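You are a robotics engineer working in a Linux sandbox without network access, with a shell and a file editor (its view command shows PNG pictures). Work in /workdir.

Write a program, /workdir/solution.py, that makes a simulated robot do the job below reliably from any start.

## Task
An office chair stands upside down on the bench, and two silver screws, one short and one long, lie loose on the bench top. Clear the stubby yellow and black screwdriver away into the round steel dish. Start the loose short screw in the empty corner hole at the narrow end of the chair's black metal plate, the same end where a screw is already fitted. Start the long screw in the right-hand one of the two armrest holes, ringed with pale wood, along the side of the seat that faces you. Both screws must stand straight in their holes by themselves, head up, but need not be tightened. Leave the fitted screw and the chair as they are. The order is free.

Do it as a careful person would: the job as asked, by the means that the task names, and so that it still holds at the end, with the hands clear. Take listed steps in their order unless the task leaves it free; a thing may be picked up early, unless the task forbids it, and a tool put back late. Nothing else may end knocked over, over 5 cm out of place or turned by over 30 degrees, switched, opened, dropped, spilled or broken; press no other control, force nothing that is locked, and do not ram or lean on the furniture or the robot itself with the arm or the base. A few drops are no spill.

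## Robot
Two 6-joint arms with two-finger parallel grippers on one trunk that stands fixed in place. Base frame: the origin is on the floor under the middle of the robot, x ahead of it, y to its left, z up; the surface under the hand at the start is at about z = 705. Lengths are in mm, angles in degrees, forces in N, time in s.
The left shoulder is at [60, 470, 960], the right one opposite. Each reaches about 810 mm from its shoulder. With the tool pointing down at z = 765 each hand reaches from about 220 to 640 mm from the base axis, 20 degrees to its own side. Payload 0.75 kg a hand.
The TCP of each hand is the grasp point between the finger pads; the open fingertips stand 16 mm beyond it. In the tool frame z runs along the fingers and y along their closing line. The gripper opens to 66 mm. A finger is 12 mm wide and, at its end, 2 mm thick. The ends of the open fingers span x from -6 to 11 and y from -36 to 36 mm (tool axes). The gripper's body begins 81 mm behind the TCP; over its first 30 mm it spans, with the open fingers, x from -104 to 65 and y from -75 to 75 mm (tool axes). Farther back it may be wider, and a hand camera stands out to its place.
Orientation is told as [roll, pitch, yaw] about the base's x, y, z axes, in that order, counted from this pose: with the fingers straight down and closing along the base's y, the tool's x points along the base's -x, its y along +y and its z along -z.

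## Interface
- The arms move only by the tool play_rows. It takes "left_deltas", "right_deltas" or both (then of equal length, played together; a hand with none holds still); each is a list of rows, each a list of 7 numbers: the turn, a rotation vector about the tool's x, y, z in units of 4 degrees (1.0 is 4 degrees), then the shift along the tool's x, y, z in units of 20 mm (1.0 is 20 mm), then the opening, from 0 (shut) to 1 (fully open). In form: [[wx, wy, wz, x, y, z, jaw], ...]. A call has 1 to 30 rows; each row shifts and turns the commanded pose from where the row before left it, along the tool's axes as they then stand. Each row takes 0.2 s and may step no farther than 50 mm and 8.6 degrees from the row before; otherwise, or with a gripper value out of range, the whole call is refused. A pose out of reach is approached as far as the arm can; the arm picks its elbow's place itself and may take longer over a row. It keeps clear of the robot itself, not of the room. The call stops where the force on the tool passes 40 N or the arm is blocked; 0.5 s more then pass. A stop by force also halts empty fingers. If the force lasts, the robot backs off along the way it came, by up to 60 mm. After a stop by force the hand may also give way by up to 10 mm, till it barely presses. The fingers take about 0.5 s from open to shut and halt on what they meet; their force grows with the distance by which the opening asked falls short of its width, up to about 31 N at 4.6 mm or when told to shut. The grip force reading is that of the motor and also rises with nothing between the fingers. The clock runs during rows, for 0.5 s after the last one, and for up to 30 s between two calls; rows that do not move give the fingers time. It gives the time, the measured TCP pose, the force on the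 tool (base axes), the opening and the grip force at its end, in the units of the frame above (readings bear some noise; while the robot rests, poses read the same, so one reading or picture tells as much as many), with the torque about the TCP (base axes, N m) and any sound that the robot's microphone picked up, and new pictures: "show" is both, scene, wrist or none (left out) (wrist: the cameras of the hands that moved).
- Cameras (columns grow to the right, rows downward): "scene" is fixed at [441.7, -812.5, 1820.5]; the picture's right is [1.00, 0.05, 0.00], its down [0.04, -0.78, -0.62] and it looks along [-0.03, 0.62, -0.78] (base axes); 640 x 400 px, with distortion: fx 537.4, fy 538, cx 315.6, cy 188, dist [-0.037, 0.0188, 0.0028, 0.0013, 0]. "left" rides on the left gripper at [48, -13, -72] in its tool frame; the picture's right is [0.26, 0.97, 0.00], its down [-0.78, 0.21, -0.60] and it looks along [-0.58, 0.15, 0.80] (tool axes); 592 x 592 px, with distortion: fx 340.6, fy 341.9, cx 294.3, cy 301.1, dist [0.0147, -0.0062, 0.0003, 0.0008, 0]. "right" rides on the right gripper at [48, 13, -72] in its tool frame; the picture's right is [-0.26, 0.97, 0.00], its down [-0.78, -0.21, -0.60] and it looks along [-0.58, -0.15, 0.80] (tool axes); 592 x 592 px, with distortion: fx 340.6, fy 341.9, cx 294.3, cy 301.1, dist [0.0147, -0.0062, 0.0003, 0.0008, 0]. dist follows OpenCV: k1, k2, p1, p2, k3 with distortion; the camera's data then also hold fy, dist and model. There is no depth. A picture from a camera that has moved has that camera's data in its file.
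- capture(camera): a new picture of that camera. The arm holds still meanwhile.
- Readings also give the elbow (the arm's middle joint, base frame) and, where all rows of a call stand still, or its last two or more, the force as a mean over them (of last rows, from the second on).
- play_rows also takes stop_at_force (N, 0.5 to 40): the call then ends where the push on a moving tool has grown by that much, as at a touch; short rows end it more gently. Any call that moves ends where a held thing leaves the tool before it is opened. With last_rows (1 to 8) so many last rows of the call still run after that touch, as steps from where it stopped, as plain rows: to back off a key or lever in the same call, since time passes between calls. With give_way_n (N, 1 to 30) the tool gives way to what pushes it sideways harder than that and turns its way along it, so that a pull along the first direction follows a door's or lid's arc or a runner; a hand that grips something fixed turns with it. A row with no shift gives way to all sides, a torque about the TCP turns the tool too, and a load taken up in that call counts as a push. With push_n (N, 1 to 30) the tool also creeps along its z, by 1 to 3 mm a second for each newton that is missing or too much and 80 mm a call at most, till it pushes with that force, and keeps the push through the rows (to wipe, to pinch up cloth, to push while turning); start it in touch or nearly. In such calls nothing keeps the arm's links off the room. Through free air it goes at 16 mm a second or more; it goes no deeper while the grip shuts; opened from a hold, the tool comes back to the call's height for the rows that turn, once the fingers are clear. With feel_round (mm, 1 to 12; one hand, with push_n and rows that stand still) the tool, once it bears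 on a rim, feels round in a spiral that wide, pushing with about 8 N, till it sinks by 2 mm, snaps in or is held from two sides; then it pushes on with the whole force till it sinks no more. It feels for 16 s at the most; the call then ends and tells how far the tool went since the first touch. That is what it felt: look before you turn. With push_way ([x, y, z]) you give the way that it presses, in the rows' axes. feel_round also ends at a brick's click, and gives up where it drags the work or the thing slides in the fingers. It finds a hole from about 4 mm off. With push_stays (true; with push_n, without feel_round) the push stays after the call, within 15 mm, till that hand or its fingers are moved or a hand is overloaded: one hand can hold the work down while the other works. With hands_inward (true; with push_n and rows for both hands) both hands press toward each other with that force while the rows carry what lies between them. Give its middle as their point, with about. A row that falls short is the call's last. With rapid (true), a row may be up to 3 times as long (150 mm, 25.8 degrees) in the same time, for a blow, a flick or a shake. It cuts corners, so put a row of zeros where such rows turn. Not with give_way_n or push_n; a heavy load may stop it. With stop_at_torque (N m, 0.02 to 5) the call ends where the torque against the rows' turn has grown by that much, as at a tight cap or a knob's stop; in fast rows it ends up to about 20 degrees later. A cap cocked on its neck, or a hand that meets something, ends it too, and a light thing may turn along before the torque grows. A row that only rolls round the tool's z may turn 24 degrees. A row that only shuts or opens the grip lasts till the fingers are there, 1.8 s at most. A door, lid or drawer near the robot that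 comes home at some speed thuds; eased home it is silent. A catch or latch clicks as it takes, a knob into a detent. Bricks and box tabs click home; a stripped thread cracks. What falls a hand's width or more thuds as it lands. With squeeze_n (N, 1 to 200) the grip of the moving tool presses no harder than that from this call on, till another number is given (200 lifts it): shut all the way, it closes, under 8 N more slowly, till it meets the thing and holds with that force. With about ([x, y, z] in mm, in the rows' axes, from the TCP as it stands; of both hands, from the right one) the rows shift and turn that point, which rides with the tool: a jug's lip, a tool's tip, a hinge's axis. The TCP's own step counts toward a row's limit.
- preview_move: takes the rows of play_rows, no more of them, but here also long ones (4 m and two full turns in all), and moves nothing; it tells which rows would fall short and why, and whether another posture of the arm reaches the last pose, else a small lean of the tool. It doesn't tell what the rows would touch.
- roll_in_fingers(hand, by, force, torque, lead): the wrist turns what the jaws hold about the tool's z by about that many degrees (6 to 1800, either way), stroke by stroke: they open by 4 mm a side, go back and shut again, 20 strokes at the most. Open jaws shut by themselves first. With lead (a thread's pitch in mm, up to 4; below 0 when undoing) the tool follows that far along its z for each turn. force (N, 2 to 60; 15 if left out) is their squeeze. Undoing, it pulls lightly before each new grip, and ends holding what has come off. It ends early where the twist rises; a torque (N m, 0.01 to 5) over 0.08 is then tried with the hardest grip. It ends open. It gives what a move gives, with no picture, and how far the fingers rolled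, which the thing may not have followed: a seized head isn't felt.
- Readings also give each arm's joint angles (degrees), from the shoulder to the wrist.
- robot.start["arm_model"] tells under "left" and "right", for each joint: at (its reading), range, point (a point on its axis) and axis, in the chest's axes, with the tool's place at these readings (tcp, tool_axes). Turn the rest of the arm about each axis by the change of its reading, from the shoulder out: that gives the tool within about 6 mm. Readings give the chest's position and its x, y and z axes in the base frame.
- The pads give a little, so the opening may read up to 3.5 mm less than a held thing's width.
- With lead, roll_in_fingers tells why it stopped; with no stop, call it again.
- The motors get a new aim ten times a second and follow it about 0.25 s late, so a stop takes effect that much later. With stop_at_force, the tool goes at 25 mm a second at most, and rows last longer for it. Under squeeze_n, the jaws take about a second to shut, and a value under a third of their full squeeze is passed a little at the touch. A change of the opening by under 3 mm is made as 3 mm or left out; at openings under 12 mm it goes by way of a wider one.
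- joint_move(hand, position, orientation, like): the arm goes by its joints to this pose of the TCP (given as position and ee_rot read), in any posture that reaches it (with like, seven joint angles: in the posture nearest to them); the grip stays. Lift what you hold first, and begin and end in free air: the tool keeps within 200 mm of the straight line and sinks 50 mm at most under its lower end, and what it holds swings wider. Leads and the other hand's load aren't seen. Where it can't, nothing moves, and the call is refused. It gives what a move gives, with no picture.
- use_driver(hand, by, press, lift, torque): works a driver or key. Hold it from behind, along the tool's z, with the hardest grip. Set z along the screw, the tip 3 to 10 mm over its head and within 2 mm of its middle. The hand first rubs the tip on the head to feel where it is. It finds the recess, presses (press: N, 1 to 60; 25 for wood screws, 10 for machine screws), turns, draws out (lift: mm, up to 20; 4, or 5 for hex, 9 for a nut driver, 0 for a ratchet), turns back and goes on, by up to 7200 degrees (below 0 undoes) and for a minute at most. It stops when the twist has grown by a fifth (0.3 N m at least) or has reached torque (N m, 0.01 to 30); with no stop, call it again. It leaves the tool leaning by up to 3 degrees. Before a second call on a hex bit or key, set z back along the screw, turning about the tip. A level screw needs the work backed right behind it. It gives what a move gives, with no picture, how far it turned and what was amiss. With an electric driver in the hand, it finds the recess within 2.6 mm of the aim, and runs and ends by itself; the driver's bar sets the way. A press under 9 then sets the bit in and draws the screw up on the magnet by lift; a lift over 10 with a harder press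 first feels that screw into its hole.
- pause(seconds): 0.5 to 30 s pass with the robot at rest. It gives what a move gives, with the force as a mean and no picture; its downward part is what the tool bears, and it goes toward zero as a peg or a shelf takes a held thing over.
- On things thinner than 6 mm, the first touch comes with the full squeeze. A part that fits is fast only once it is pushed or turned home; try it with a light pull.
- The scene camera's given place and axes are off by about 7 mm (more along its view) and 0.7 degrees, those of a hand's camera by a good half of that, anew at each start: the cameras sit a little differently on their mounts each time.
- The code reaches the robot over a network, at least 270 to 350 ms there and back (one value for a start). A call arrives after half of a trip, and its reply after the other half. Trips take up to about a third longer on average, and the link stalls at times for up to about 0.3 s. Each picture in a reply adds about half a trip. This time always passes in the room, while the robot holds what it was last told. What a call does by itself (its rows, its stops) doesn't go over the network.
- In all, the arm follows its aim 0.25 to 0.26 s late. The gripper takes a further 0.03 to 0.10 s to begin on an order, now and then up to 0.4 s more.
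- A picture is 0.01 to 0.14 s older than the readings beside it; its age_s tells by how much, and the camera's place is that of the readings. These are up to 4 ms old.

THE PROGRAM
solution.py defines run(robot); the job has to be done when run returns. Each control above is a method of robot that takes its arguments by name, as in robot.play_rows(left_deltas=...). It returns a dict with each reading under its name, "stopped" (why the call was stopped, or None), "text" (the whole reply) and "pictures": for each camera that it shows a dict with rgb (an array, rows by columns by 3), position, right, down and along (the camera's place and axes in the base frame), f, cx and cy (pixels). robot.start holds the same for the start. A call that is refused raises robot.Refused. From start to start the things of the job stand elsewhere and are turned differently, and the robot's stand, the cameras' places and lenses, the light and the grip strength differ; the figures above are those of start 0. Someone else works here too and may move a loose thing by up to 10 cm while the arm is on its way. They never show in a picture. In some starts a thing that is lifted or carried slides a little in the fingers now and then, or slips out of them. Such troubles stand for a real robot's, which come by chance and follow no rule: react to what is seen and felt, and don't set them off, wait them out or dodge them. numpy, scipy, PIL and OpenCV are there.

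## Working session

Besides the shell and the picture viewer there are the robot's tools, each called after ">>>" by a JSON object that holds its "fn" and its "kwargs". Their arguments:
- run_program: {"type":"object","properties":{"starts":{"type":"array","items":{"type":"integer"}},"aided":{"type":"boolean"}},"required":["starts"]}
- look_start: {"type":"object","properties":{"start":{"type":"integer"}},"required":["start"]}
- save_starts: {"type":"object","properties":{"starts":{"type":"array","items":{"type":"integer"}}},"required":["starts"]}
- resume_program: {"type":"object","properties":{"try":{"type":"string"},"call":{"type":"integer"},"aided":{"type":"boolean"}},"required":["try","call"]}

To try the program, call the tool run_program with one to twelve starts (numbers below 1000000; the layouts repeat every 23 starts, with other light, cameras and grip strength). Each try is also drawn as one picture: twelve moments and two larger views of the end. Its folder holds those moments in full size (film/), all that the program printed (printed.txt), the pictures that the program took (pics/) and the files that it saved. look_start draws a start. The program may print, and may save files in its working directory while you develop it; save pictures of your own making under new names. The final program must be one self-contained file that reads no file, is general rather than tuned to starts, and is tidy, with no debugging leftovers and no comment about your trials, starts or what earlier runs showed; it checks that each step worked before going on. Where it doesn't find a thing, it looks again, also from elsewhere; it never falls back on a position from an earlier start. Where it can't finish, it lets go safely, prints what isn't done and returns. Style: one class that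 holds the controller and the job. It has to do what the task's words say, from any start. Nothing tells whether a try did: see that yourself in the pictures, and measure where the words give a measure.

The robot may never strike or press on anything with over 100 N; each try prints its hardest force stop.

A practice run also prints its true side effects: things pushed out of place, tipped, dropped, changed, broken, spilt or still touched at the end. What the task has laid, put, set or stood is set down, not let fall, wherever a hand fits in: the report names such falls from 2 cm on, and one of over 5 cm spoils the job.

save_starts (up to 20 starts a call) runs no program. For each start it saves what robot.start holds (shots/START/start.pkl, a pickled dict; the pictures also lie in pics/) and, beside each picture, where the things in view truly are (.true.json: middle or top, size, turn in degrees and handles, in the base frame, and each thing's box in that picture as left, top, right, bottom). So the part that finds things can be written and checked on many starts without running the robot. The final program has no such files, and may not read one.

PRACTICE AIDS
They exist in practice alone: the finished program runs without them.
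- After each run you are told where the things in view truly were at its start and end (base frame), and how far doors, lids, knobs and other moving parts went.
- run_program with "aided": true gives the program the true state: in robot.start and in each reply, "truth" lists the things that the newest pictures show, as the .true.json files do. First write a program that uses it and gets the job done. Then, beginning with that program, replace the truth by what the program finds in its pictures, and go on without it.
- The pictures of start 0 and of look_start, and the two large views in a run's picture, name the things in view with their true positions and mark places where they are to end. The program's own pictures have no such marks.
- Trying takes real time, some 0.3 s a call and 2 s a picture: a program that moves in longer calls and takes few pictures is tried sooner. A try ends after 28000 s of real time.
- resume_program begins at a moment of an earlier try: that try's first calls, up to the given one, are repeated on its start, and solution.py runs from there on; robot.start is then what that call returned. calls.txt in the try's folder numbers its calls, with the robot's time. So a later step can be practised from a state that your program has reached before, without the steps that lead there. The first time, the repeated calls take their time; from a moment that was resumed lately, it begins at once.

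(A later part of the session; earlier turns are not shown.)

```bash
cd /workdir; wc -l parts/*.py; cat parts/00_head.py parts/10_kin.py parts/20_motion.py
```

```text
  160 parts/00_head.py
   61 parts/10_kin.py
  112 parts/20_motion.py
  130 parts/30_plan.py
  122 parts/40_cam.py
  296 parts/50_find.py
  264 parts/60_steps.py
  226 parts/70_screws.py
 1371 total
"""Puts the stubby screwdriver into the dish and starts two screws in an upturned office chair.

Lengths are in mm and angles in degrees. A pose is a place and a matrix whose columns are the tool's axes.
"""
from itertools import product
from types import SimpleNamespace as Record

import cv2
import numpy as np
from scipy import ndimage
from scipy.optimize import least_squares
from scipy.spatial.transform import Rotation

HANDS = ('left', 'right')
OTHER = {'left': 'right', 'right': 'left'}
JOINTS = [0, 1, 3, 4, 5, 6]                  # the readings that belong to real joints
UP = np.array([0., 0., 1.])
TOOL_DOWN = np.diag([-1., 1., -1.])          # the tool's axes at roll = pitch = yaw = 0
FULL_OPENING = 66.
SLAB_FRONT, SLAB_TOP = 165., 835.            # the plate that carries the robot's shoulders
BENCH_HEIGHT = 705.                          # as told; measured before anything is touched
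HEADROOM = 45.                               # kept over the bench and the seat while travelling
LEVEL_DOUBT = 12.                            # how far from its expected height a top may be felt
FINE_STEP = .8                               # by which a held screw is lowered
RISE = 85.                                   # from how high a hand comes straight down on its work

# Balls that cover a hand, as x, y, z (tool axes) and radius.
HAND_BALLS = np.array([[0, 0, -150, 42], [0, 45, -97, 30], [0, -45, -97, 30], [30, 0, -97, 35], [-40, 0, -105, 35],
                       [-78, 0, -92, 36], [48, 0, -72, 22], [0, 28, -55, 24], [0, -28, -55, 24], [0, 0, -15, 18]], float)
# Corners of a finger, with y counted from its pad.
FINGER = np.array([[-2, 0, 16], [9, 0, 16], [-2, 2, 16], [9, 2, 16], [-10, 0, -60], [29, 0, -50], [30, 36, -50], [-10, 36, -60]])
FINGER_END = FINGER[:2].mean(0)

# The chair's build, in its own axes: the origin is the foot of its column on the upturned face of the seat,
# x runs across the seat away from the robot and y toward the plate's narrow end.
SEAT_THICKNESS = 80.
SEAT_MIDDLE, SEAT_HALF_SIDE = np.array([0, 25.]), np.array([250, 235.])
ARMREST_HOLES = np.array([[-190, -38, 0], [-172, 92, 0], [178, 88, 0], [190, -38, 0.]])    # the near right one first
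PLATE_HOLE = np.array([-59, 107, 3.])
BLACK_SPOTS = np.array([[-20, -30, 0], [-15, 10, 0], [20, -60, 0], [-60, -90, 0], [-252, -90, 0], [-243, 20, 0.]])
CLOTH_SPOTS = np.array([[-90, 0, 0], [-130, 90, 0], [-150, -130, 0], [0, -155, 0], [-150, 25, 0.]])
HANDY_SPOTS = np.array(list(product((-150, -130, -110), (0, 25, 50, 75), [0.])))    # bare cloth to lay a screw on
# Rods that cover its housing, knob and column, and one leg of the star with its castor: both ends and a radius.
CHAIR_RODS = np.array([[0, -50, 10, 0, 45, 10, 42], [0, -64, 22, 0, -82, 90, 32], [0, 0, 0, 0, 0, 330, 30.]])
LEG_RODS = np.array([[0, 0, 305, 300, 0, 343, 12], [295, 0, 360, 295, 0, 392, 22.]])
LEG_BERTH = 18.                              # added to the legs' radii, as their place is known only roughly

SCREW_LENGTHS = {'short screw': 26., 'long screw': 34.}
HOLES = {'short screw': PLATE_HOLE, 'long screw': ARMREST_HOLES[0]}
PLATE_THICKNESS, SLOT_RADIUS, SLOT_STRETCH = 3., 4., 3.
BORE_RADIUS, NUT_RADIUS, BORE_DEPTH = 3.6, 5., 5.
HOLE_GRAIN = .2                              # of the maps on which the holes are looked for
SLANT = 34.                                  # a screw is taken with the fingers leaning this far toward its tip
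MOST_SLOPE = 3.                              # a held screw is set down only if it is this near to upright
MOST_SWING = 14.                             # a screw that has swung this far in the fingers is taken anew
MOST_LEAN = 7.                               # a screw that leans by more than this is started anew
# Where a screw's tip is tried, as offsets from the hole's seen middle: away from the camera, and sideways.
# None stands for a touch beside the hole.
AIMS = [None, (0, 0), (-.7, 0), (.7, 0), None, (0, 0), (0, .6), (0, -.6), (-1.3, 0), (1.3, 0), (-.6, -.5), (.6, .5)]
SHANK_RADIUS, HEAD_RADIUS, HEAD_HEIGHT = 3., 6.5, 4.
HANDLE_RADIUS, BELLY = 15.5, 20.             # the screwdriver's handle is thickest this far behind its middle
DISH_RADIUS, DISH_HEIGHT, FLOOR_RADIUS, DISH_FLOOR = 69., 26., 56.5, 5.

# Postures to look round from: the wrist's place, and the tool's azimuth, tilt and roll.
OUTLOOKS = [((140, 210, 1240), 50, 10), ((140, 210, 1240), 22, 12), ((140, 210, 1240), -5, 8), ((200, 210, 1120), 20, 10, -40),
            ((190, 210, 1020), 10, 35, -90), ((190, 210, 1020), 25, 40)]
MORE_OUTLOOKS = [((150, 300, 1240), 40, 12), ((150, 130, 1240), 5, 12), ((150, 130, 1240), 65, 12), ((180, 210, 1100), -15, 20)]


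def unit(v):
    v = np.asarray(v, float)
    return v / np.linalg.norm(v, axis=-1, keepdims=True)


def length(v):
    return np.linalg.norm(v, axis=-1)


def wrap(angle):
    return (np.asarray(angle) + 180) % 360 - 180


def bearing(v):
    v = np.asarray(v)
    return np.degrees(np.arctan2(v[..., 1], v[..., 0]))


def rotation(vector):
    return Rotation.from_rotvec(vector, degrees=True).as_matrix()


def rotation_vector(matrix):
    return Rotation.from_matrix(matrix).as_rotvec(degrees=True)


def about_x(angle):
    return rotation(np.multiply.outer(angle, [1., 0., 0.]))


def about_y(angle):
    return rotation(np.multiply.outer(angle, [0., 1., 0.]))


def about_z(angle):
    return rotation(np.multiply.outer(angle, UP))


def heading(angle):
    return about_z(angle)[..., 0]


def leaning(azimuth, tilt, roll=0.):
    """Tool axes for fingers that lean from straight down toward an azimuth; at roll 0 the camera trails."""
    return about_z(azimuth) @ about_y(180 - np.asarray(tilt)) @ about_z(roll)


def combinations(*choices):
    """One array per list of choices, together holding every combination."""
    return np.array(list(product(*choices)), float).T


def disc_mean(picture, outer, inner=0.):
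    """The mean round every pixel over a disc or a ring; the radii are in pixels."""
    distance = np.hypot(*np.ogrid[-int(outer) - 1:int(outer) + 2, -int(outer) - 1:int(outer) + 2])
    weights = np.clip(outer + .5 - distance, 0, 1) * (np.clip(distance - inner + .5, 0, 1) if inner else 1)
    return cv2.filter2D(picture, -1, weights / weights.sum())


def peak(scores):
    return np.unravel_index(np.argmax(scores), scores.shape)


def sample(picture, spots):
    """A picture's values at (column, row) spots, blended between its pixels."""
    return ndimage.map_coordinates(picture, [spots[..., 1], spots[..., 0]], order=1, mode='nearest')


class ChairJob:
    """The controller of both arms, and the job."""

    def __init__(self, robot):
        self.robot = robot
        self.random = np.random.default_rng(0)
        self.sift = cv2.SIFT_create(1200, contrastThreshold=.015)
        self.arms = {hand: self.build_arm(hand) for hand in HANDS}
        self.views, self.matches = [], []
        self.bench = BENCH_HEIGHT
        self.chair = self.bare_bench = None
        self.last_seen = {}                  # where the loose things were, by name
        self.holes = {}
        self.obstacles = {}                  # upright cylinders to keep clear of, by name: the middle of the top and a radius
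        self.taken_from = None               # the pose in which the thing in the hand was picked up
        self.touched = False                 # whether a hand has come down on anything
        self.take_readings(robot.start)
        for hand, arm in self.arms.items():
            picture = robot.start['pictures'][hand]
            place, axes = self.pose(hand)
            arm.camera_place = (picture['position'] - place) @ axes
            arm.camera_axes = rotation(rotation_vector(axes.T @ np.c_[picture['right'], picture['down'], picture['along']]))

    # ------------------------------------------------------------------ kinematics

    def build_arm(self, hand):
        start = self.robot.start
        model = start['arm_model'][hand]
        points = np.array(model['point'])
        upper = points[3] - points[1]
        azimuth = -np.sign(points[1, 1]) * model['at'][0]
        return Record(sign=-np.sign(points[1, 1]), shoulder=start['chest position'] + points[1],
                      upper=length(upper), fore=length(points[5] - points[3]), hand=length(model['tcp'] - points[5]),
                      bend=np.degrees(np.arctan2(upper @ heading(azimuth), upper[2])) - model['at'][1],
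                      limits=np.array(model['range'])[JOINTS].T,
                      errors=np.zeros(12),            # of the six joint readings, the camera's place and its axes
                      command=np.array(start[hand + '_joint angles'])[JOINTS] - [0, .5, 0, 0, 0, 0],
                      jaw=1., joints=None)

    def chain(self, hand, joints):
        """Elbow, wrist, TCP and tool axes for one or many sets of joint angles."""
        arm, q = self.arms[hand], np.asarray(joints, float).T
        plane = about_z(arm.sign * q[0])
        elbow = arm.shoulder + (plane @ about_y(q[1] + arm.bend))[..., 2] * arm.upper
        forearm = plane @ about_y(q[1] + q[2])
        wrist = elbow + forearm[..., 2] * arm.fore
        axes = forearm @ about_z(arm.sign * q[3]) @ about_y(q[4]) @ about_z(arm.sign * q[5])
        return elbow, wrist, wrist + axes[..., 2] * arm.hand, axes

    def joints_for(self, hand, place, axes):
        """Joint angles for one or many poses; a pose out of reach gives a stretched elbow."""
        arm = self.arms[hand]
        wrist = place - axes[..., 2] * arm.hand - arm.shoulder
        span, a, b = length(wrist), arm.upper, arm.fore
        elbow, rise, inner = np.degrees(np.arccos(np.clip(
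            [(span ** 2 - a * a - b * b) / (2 * a * b), wrist[..., 2] / span, (span ** 2 + a * a - b * b) / (2 * a * span)],
            -1, 1)))
        rest = (about_z(bearing(wrist)) @ about_y(rise - inner + elbow)).swapaxes(-1, -2) @ axes
        return np.stack([arm.sign * bearing(wrist), rise - inner - arm.bend, elbow + arm.bend,
                         arm.sign * bearing(rest[..., 2]), np.degrees(np.arccos(np.clip(rest[..., 2, 2], -1, 1))),
                         arm.sign * bearing(rest[..., 2, :] * [-1, 1, 0])], axis=-1)

    def take_readings(self, reply):
        """Keeps a reply; the joint angles are refined by the pose, which is told more finely."""
        self.reply = reply
        for hand, arm in self.arms.items():
            told = np.array(reply[hand + '_joint angles'])[JOINTS]
            axes = Rotation.from_euler('xyz', reply[hand + '_ee_rot'], degrees=True).as_matrix() @ TOOL_DOWN
            fine = self.joints_for(hand, np.array(reply[hand + '_position']), axes)
            arm.joints = fine if np.abs(fine - told).max() < .5 else told

    def joints(self, hand):
        return self.arms[hand].joints + self.arms[hand].errors[:6]

    def pose(self, hand):
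        return self.chain(hand, self.joints(hand))[2:]

    def where(self, hand, point):
        place, axes = self.pose(hand)
        return place + axes @ point

    def width(self, hand):
        return self.reply[hand + '_width']

    # ------------------------------------------------------------------ moving

    def play(self, hand, rows, **options):
        """Plays rows of any number; tells whether all of them ran."""
        for first in range(0, len(rows), 30):
            self.take_readings(self.robot.play_rows(**{hand + '_deltas': rows[first:first + 30]}, **options))
            if self.reply['stopped']:
                self.arms[hand].command = self.arms[hand].joints
                return False
        return True

    def still_row(self, hand):
        return [0.] * 6 + [self.arms[hand].jaw]

    def rows_between(self, hand, start, goal):
        """The rows that take the command straight from one posture to another."""
        (place, next_place), (axes, next_axes) = self.chain(hand, np.array([start, goal]))[2:]
        turn, shift = rotation_vector(axes.T @ next_axes), next_place - place
        count = int(max(length(shift) / 48, length(turn) / 8.4)) + 1
        return [np.r_[turn / count / 4, shift @ axes @ rotation(turn * part / count) / count / 20, self.arms[hand].jaw].tolist()
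                for part in range(count)]

    def slack(self, hand, joints):
        """How far the command has to be behind or ahead of each joint before friction and weight let it move."""
        reach = length((self.chain(hand, joints)[1] - self.arms[hand].shoulder)[:2])
        return np.array([-.15, -1.3 - reach / 700, -.5, -.1, -.3, -.1]), np.array([.15, .5, .4, .1, .2, .1])

    def follow(self, hand, path):
        """Moves through a list of joint angles, leading each joint by its slack; tells whether the arm arrived."""
        arm = self.arms[hand]
        begin = last = arm.joints
        lead, rows = arm.command - arm.joints, []
        for joints in np.asarray(path) - arm.errors[:6]:
            behind, ahead = self.slack(hand, joints)
            command = last + lead
            lead = np.where(joints - last > .03, ahead, np.where(joints - last < -.03, behind, lead))
            rows += self.rows_between(hand, command, joints + lead)
            last = joints
        if not self.play(hand, rows + [self.still_row(hand)]):
            return False
        left_over = np.clip(last + lead - arm.joints, *self.slack(hand, arm.joints))
        arm.command = arm.joints + np.where(np.abs(arm.joints - begin) > .2, lead, left_over)
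        return np.abs(arm.joints - last).max() < 4

    def line_to(self, hand, place, axes=None, step=20.):
        """Moves straight to a pose, by so many mm a row."""
        start, start_axes = self.pose(hand)
        turn = np.zeros(3) if axes is None else rotation_vector(start_axes.T @ axes)
        count = int(max(length(place - start) / step, length(turn) / 5)) + 1
        parts = np.arange(1, count + 1)[:, None] / count
        path = self.joints_for(hand, start + (place - start) * parts, start_axes @ rotation(turn * parts))
        return self.follow(hand, path)

    def nudge(self, hand, offset, point, slacken=False):
        """Moves a point of the tool a little, sideways by the wrist and up or down by the shoulder; the other joints go slack.

        The arm ignores a very small change of its aim, so the rows go by way of a slightly higher one.
        """
        arm, fine = self.arms[hand], np.eye(6)[[1, 3, 4, 5]] / 100
        places, axes = self.chain(hand, self.joints(hand) + np.r_[np.zeros((1, 6)), fine])[2:]
        shifts = (places + axes @ point)[1:] - self.where(hand, point)
        effect = np.c_[shifts[1:, :2], rotation_vector(axes[2:] @ axes[0].T) / 10]
        behind, ahead = arm.joints + self.slack(hand, arm.joints)
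        aim = np.r_[arm.command[0], behind[1] if offset[2] > 0 else max(arm.command[1], ahead[1] - .3), arm.command[2:]]
        if slacken:
            aim[[0, 2]] = arm.joints[[0, 2]]
        aim += np.r_[offset[2] / shifts[0, 2], np.linalg.lstsq(effect.T, np.r_[offset[:2], 0, 0, 0])[0]] @ fine
        higher = aim + 3 / shifts[0, 2] * fine[0]
        rows = self.rows_between(hand, arm.command, higher) + self.rows_between(hand, higher, aim)
        arm.command = aim
        return self.play(hand, rows)

    def lift(self, hand, height):
        return self.line_to(hand, self.pose(hand)[0] + height * UP, step=12)

    def sink(self, hand, place, doubt, point, leeway, step, press=5.):
        """Lowers a point of the tool on a place till the tool bears on something, at most by the doubt under the place.

        Every new aim shakes the hand a little, so none is given while the shoulder is creeping down of itself and
        the point is bound to land within the leeway. Returns where the point has come to rest, or None if stopped.
        """
        heights, lowest, pressed, self.touched = [np.inf] * 2, np.inf, 0., True
        for count in range(90):
            spot = self.where(hand, point)
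            reach = spot - self.arms[hand].shoulder
            height, way = spot[2] - place[2], np.cross(np.cross(UP, reach), reach)
            heights.append(height)
            if not lowest - .3 < height < lowest + .8:
                lowest, pressed = height, 0.
            if height < -doubt or pressed > (press if height < doubt else 8):
                break
            miss = (place - spot + way * height / way[2])[:2]
            astray = height > 1 and length(miss) > leeway + height / 20 and pressed < 1.5
            down = step * (height > 5 or heights[-3] - height < step / 2)
            pressed += down
            if not (astray or down):
                self.play(hand, [self.still_row(hand)])
            elif not self.nudge(hand, np.r_[.8 * miss * astray, -down], point, count == 0):
                return None
        return self.where(hand, point)

    def come_down(self, hand, place, axes, doubt, point=np.zeros(3), leeway=1., step=1.5):
        """Goes to just above a place, and sinks from there."""
        arrived = self.line_to(hand, place + (doubt + 5) * UP - axes @ point, axes, step=10)
        return self.sink(hand, place, doubt, point, leeway, step) if arrived else None

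    def set_jaws(self, hand, opening):
        """Opens or shuts the fingers and returns the opening at which they have come to rest."""
        self.arms[hand].jaw = float(opening / FULL_OPENING)
        self.play(hand, [self.still_row(hand)] * 4)
        return self.width(hand)
```

```bash
cd /workdir; cat parts/30_plan.py parts/40_cam.py
```

```text
    # ------------------------------------------------------------------ keeping clear

    def balls(self, hand, joints):
        """Middles and radii of balls that cover the arm, for one or many sets of joint angles."""
        arm, q = self.arms[hand], np.asarray(joints).T
        elbow, wrist, place, axes = self.chain(hand, joints)
        corner = arm.shoulder + (about_z(arm.sign * q[0]) @ about_y(q[1]))[..., 2] * 285
        middles = [arm.shoulder + (corner - arm.shoulder) * part for part in (.45, .6, .75, .88, 1)]
        middles += [elbow + (wrist - elbow) * part for part in np.linspace(0, 1, 8)]
        middles += [place + axes @ ball[:3] for ball in HAND_BALLS]
        return np.stack(middles, axis=-2), np.r_[[28] * 3, 36, 42, 50, 36, [28] * 3, [38] * 3, HAND_BALLS[:, 3]]

    def fit(self, hand, joints):
        """Whether postures lie within the joints' ranges, with the elbow and the wrist not stretched out."""
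        low, high = self.arms[hand].limits
        return ((joints > low + 4) & (joints < high - 4)).all(-1) & (np.abs(joints[..., 2] - 103) < 60) & (joints[..., 4] > 12)

    def clearance(self, hand, joints, headroom=0.):
        """The least distance from the arm to the room and to the robot, whose other arm is parked.

        The bench and the seat count as higher by the headroom, for what lies on them and what the hand holds.
        """
        points, radii = self.balls(hand, joints)
        x, z = points[..., 0], points[..., 2]
        others, other_radii = self.balls(OTHER[hand], self.parked(OTHER[hand]))
        gaps = [z - self.bench - headroom, np.hypot(np.maximum(x - SLAB_FRONT, 0), np.maximum(z - SLAB_TOP, 0)) - 5,
                length(points[..., :2]) - 45, (length(points[..., None, :] - others) - other_radii).min(-1) - 10,
                self.chair_distance(points, headroom)]
        gaps += [np.hypot(np.maximum(length(points[..., :2] - top[:2]) - radius, 0), np.maximum(z - top[2], 0))
                 for top, radius in self.obstacles.values()]
        return np.where(self.fit(hand, joints), (np.min(gaps, axis=0) - radii).min(-1), -100)

    def chair_distance(self, points, headroom=0.):
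        """The distance to the chair; as long as it hasn't been found, to wherever it could be."""
        if self.chair is None:
            x, z = points[..., 0], points[..., 2] - self.bench
            return np.minimum(np.maximum(290 - x, 375 - z), np.minimum(430 - x, z - 130))
        local = (points - self.chair.place) @ self.chair.axes
        beside = length(np.maximum(np.abs(local[..., :2] - SEAT_MIDDLE) - SEAT_HALF_SIDE + 60, 0)) - 60
        above = local[..., 2] - headroom
        seat = np.where(beside < 0, above, np.hypot(beside, np.maximum(above, 0)))
        starts, runs = self.chair.rods[:, :3], self.chair.rods[:, 3:6] - self.chair.rods[:, :3]
        offsets = local[..., None, :] - starts
        parts = np.clip((offsets * runs).sum(-1) / (runs * runs).sum(-1), 0, 1)
        radii = self.chair.rods[:, 6] + self.chair.berth * (np.arange(len(runs)) >= len(CHAIR_RODS))
        return np.minimum(seat, (length(offsets - parts[..., None] * runs) - radii).min(-1))

    def way_is_free(self, hand, start, goal, margin):
        count = int(np.abs((goal - start) * [3, 3, 2.5, 1.2, 1.2, .8]).max() / 5) + 2
        return self.clearance(hand, np.linspace(start, goal, count)[1:], HEADROOM).min() >= margin

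    def route(self, hand, goal, margin):
        """Postures that lead to the goal by free straight moves of the joints, or None."""
        start = self.joints(hand)
        margin = min(margin, self.clearance(hand, np.array([start, goal]), HEADROOM).min() - 1)
        if self.way_is_free(hand, start, goal, margin):
            return [goal]
        between = start + (goal - start) * self.random.random((2000, 6))
        between[::2, 1:3] += (self.parked(hand)[1:3] - between[::2, 1:3]) * self.random.random((1000, 1))
        stops = self.random.normal(between, self.random.uniform(.1, 1.2, (2000, 1)) * [20, 25, 25, 40, 30, 40])
        stops = stops[self.clearance(hand, stops, HEADROOM) > margin + 3]
        from_start, to_goal = [], []
        for stop in stops[np.argsort(self.effort(stops - start) + self.effort(stops - goal))][:400]:
            leaves, arrives = self.way_is_free(hand, start, stop, margin), self.way_is_free(hand, stop, goal, margin)
            if leaves and arrives:
                return [stop, goal]
            from_start += [stop] * bool(leaves)
            to_goal += [stop] * bool(arrives)
        for first, second in sorted(product(from_start[:30], to_goal[:30]), key=lambda two: self.effort(two[0] - two[1])):
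            if self.way_is_free(hand, first, second, margin):
                return [first, second, goal]
        return None

    @staticmethod
    def effort(change):
        return length(change * [2, 2, 2, 1, 1, .6])

    def travel(self, hand, goal):
        """Parks the other arm and moves this one to a posture; tells whether it arrived."""
        return self.park(OTHER[hand]) and self.go_round(hand, goal)

    def go_round(self, hand, goal):
        """Moves to a posture round all that is in the way."""
        stops = self.route(hand, goal, 20) or self.route(hand, goal, 10)
        if stops is None:
            return False
        path = [self.joints(hand)]
        for stop in stops:
            count = int(np.abs((stop - path[-1]) / [3, 3, 4, 6, 6, 7]).max()) + 2
            path += list(np.linspace(path[-1], stop, count)[1:]) + [stop]
        return self.follow(hand, path[1:])

    def drawn_back(self, hand, wrist, azimuth, tilt, roll=0.):
        """The posture with the wrist at a place on its own side; azimuth and roll count toward the other arm."""
        arm = self.arms[hand]
        axes = leaning(arm.sign * azimuth, tilt, arm.sign * roll)
        return self.joints_for(hand, np.multiply(wrist, [1, -arm.sign, 1]) + axes[:, 2] * arm.hand, axes)

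    def parked(self, hand):
        return self.drawn_back(hand, (110, 300, 1230), 75, 0)

    def is_parked(self, hand):
        return np.abs(self.joints(hand) - self.parked(hand)).max() < 5

    def park(self, hand):
        return self.is_parked(hand) or self.go_round(hand, self.parked(hand))

    def rate(self, hand, places, axes, rise):
        """How awkward poses are to which the hand comes down by the rise: infinitely, if out of reach or too near something."""
        work, entry = self.joints_for(hand, places, axes), self.joints_for(hand, places + rise * UP, axes)
        fit = self.fit(hand, work) & self.fit(hand, entry) & (np.abs(work - entry).max(-1) < 70)
        room = np.zeros(len(work))
        if fit.any():
            room[fit] = np.minimum(self.clearance(hand, work[fit]) + 8, self.clearance(hand, entry[fit], HEADROOM))
        cost = np.maximum(65 - work[:, 2], 0) / 8 + np.maximum(30 - work[:, 4], 0) / 8 + np.maximum(30 - room, 0) / 6
        return np.where(room > 13, cost, np.inf)

    def choose(self, hand, places, axes, cost, rise=RISE):
        """The best of many poses that the hand can get to, with the posture from which it comes down; None if there is none."""
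        best = Record(cost=np.inf)
        for some in np.array_split(np.argsort(cost), len(cost) // 600 + 1):
            if cost[some].min(initial=np.inf) >= best.cost:
                break
            total = cost[some] + self.rate(hand, places[some], axes[some], rise)
            if total.min() < best.cost:
                index = some[total.argmin()]
                best = Record(hand=hand, place=places[index], axes=axes[index], cost=total.min(),
                              entry=self.joints_for(hand, places[index] + rise * UP, axes[index]))
        return best if np.isfinite(best.cost) else None

    # ------------------------------------------------------------------ pictures and self-calibration

    def photograph(self, hand):
        self.play(hand, [self.still_row(hand)], show='wrist')
        return self.view_from(hand, self.reply['pictures'][hand])

    def view_from(self, hand, picture):
        lens = np.array([[picture['f'], 0, picture['cx']], [0, picture['fy'], picture['cy']], [0, 0, 1]])
        colours = np.float32(picture['rgb'])
        return Record(hand=hand, joints=self.arms[hand].joints, width=self.width(hand), rgb=picture['rgb'],
                      shade=np.log(cv2.GaussianBlur(colours[..., 0], (0, 0), .6) + 25),
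                      warmth=np.log(cv2.GaussianBlur(colours, (0, 0), .9) + 12) @ np.float32([2.5, .4, -2.5]),
                      lens=lens, distortion=np.array(picture['dist'], float))

    def camera(self, hand, joints, errors=None):
        """The place and axes of a hand's camera at these joint readings."""
        arm = self.arms[hand]
        errors = arm.errors if errors is None else errors
        place, axes = self.chain(hand, joints + errors[:6])[2:]
        return place + axes @ (arm.camera_place + errors[6:9]), axes @ rotation(errors[9:]) @ arm.camera_axes

    def pixels(self, view, points):
        """Where points of the room lie in a picture; far outside it if they are behind the camera."""
        place, axes = self.camera(view.hand, view.joints)
        local = (points - place) @ axes
        x, y = np.moveaxis(np.clip(local[..., :2] / np.maximum(local[..., 2:], 1e-3), -5, 5), -1, 0)
        k1, k2, p1, p2 = view.distortion[:4]
        square = np.minimum(x * x + y * y, 2)
        gain = 1 + k1 * square + k2 * square ** 2
        bent = np.stack([x * gain + 2 * p1 * x * y + p2 * (square + 2 * x * x),
                         y * gain + 2 * p2 * x * y + p1 * (square + 2 * y * y)], axis=-1)
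        return bent * np.diag(view.lens)[:2] + view.lens[:2, 2]

    def free_sight(self, view, margin):
        """A mask of the pixels that the hand's own fingers don't hide."""
        mask = np.ones(view.rgb.shape[:2], np.uint8)
        place, axes = self.chain(view.hand, view.joints + self.arms[view.hand].errors[:6])[2:]
        for side in (-1, 1):
            corners = (FINGER + [0, view.width / 2, 0]) * [1, side, 1]
            outline = cv2.convexHull(self.pixels(view, place + corners @ axes.T).astype(np.int32))
            cv2.fillPoly(mask, [outline], 0)
            cv2.polylines(mask, [outline], True, 0, 2 * margin + 1)
        return mask

    def from_above(self, view, middle, reach, grain):
        """A picture redrawn as a map of the level square round a point, and a mask of what it really shows."""
        points = self.grid(middle, reach, grain)
        spots = self.pixels(view, points).astype(np.float32)
        seen = cv2.remap(self.free_sight(view, 5), spots, None, cv2.INTER_NEAREST)
        return cv2.remap(view.rgb, spots, None, cv2.INTER_LINEAR, borderMode=cv2.BORDER_REPLICATE).astype(np.float32), seen > 0

    def mosaic(self, views, middle, reach, grain):
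        """The points of a level square, and their colour as most pictures show it, with 1 for a middling grey."""
        points = self.grid(middle, reach, grain)
        layers = []
        for view in views:
            picture, seen = self.from_above(view, middle, reach, grain)
            seen &= unit(self.camera(view.hand, view.joints)[0] - points)[..., 2] > .3
            grey = np.percentile(view.rgb[self.free_sight(view, 5) > 0], 30, axis=0) + 5
            layers.append(np.where(seen[..., None], (picture + 5) / np.float32(grey), np.inf))
        layers = np.sort(layers, axis=0)
        count = np.isfinite(layers).sum(0, keepdims=True)
        halves = [np.take_along_axis(layers, np.maximum(index, 0), 0)[0] for index in ((count - 1) // 2, count // 2)]
        return points, np.where(count[0] > 0, np.mean(halves, axis=0), 1)

    @staticmethod
    def grid(middle, reach, grain):
        steps = np.arange(-round(reach / grain), round(reach / grain) + 1) * grain
        return middle + np.stack(np.broadcast_arrays(steps[:, None], steps, 0), axis=-1)

    def remember(self, view):
        """Adds a picture to those that calibrate the arms, with the spots that it shares with earlier ones."""
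        grey = cv2.GaussianBlur(cv2.cvtColor(view.rgb, cv2.COLOR_RGB2GRAY), (0, 0), .8)
        spots, looks = self.sift.detectAndCompute(cv2.createCLAHE(3, (4, 4)).apply(grey), self.free_sight(view, 25))
        if len(spots) < 20:
            return view
        flat = cv2.undistortPoints(np.array([[spot.pt] for spot in spots]), view.lens, view.distortion)[:, 0]
        view.rays = np.c_[flat, np.ones(len(flat))]
        view.looks = np.sqrt(looks / looks.sum(1, keepdims=True))
        for index, earlier in enumerate(self.views):
            likeness = view.looks @ earlier.looks.T
            here, there = np.arange(len(likeness)), likeness.argmax(1)
            second, best = np.partition(likeness, -2)[:, -2:].T
            good = (likeness.argmax(0)[there] == here) & (1 - best < .64 * (1 - second))
            good &= length(view.rays - earlier.rays[there]) > .01
            if good.sum() >= 12:
                one, two = view.rays[good], earlier.rays[there[good]]
                agree = cv2.findEssentialMat(one[:, :2], two[:, :2], np.eye(3), cv2.RANSAC, .999, .004)[1]
                if agree is not None and agree.sum() >= 10:
                    kept = self.random.permutation(np.flatnonzero(agree))[:60]
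                    self.matches += [(len(self.views), index, *one[k], *two[k]) for k in kept]
        self.views.append(view)
        return view

    def match_rays(self, errors):
        """Origins and directions of the two rays of every shared spot, for these errors of both arms."""
        places, axes = np.zeros((len(self.views), 3)), np.zeros((len(self.views), 3, 3))
        for hand, arm_errors in zip(HANDS, errors.reshape(2, 12)):
            own = [index for index, view in enumerate(self.views) if view.hand == hand]
            places[own], axes[own] = self.camera(hand, np.array([self.views[k].joints for k in own]), arm_errors)
        table = self.match_table
        return [(places[index], unit(np.einsum('nij,nj->ni', axes[index], rays)))
                for index, rays in ((table[:, 0].astype(int), table[:, 2:5]), (table[:, 1].astype(int), table[:, 5:]))]

    def calibrate(self):
        """Finds the errors of the joint readings and camera mounts that make the rays to each shared spot meet."""
        self.match_table = np.array(self.matches)
        expected = np.tile([.7, .7, .7, 1.5, 2.5, 1.5, 5, 5, 5, .4, .4, .4], 2)

        def misses(errors, tolerance):
            (place, one), (other_place, two) = self.match_rays(errors)
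            base = unit(other_place - place)
            normal = np.cross(base, one)
            miss = 340 * (normal * two).sum(1) / np.hypot(length(normal), length(np.cross(base, two)) + 1e-3)
            return np.r_[np.sign(miss) * np.sqrt(np.log1p((miss / tolerance) ** 2)), errors / expected]

        errors = np.concatenate([arm.errors for arm in self.arms.values()])
        for tolerance in (1,) if errors.any() else (20, 4, 1):
            errors = least_squares(misses, errors, x_scale=expected, args=(tolerance,), ftol=1e-5, max_nfev=25).x
        for arm, arm_errors in zip(self.arms.values(), errors.reshape(2, 12)):
            arm.errors = arm_errors
```

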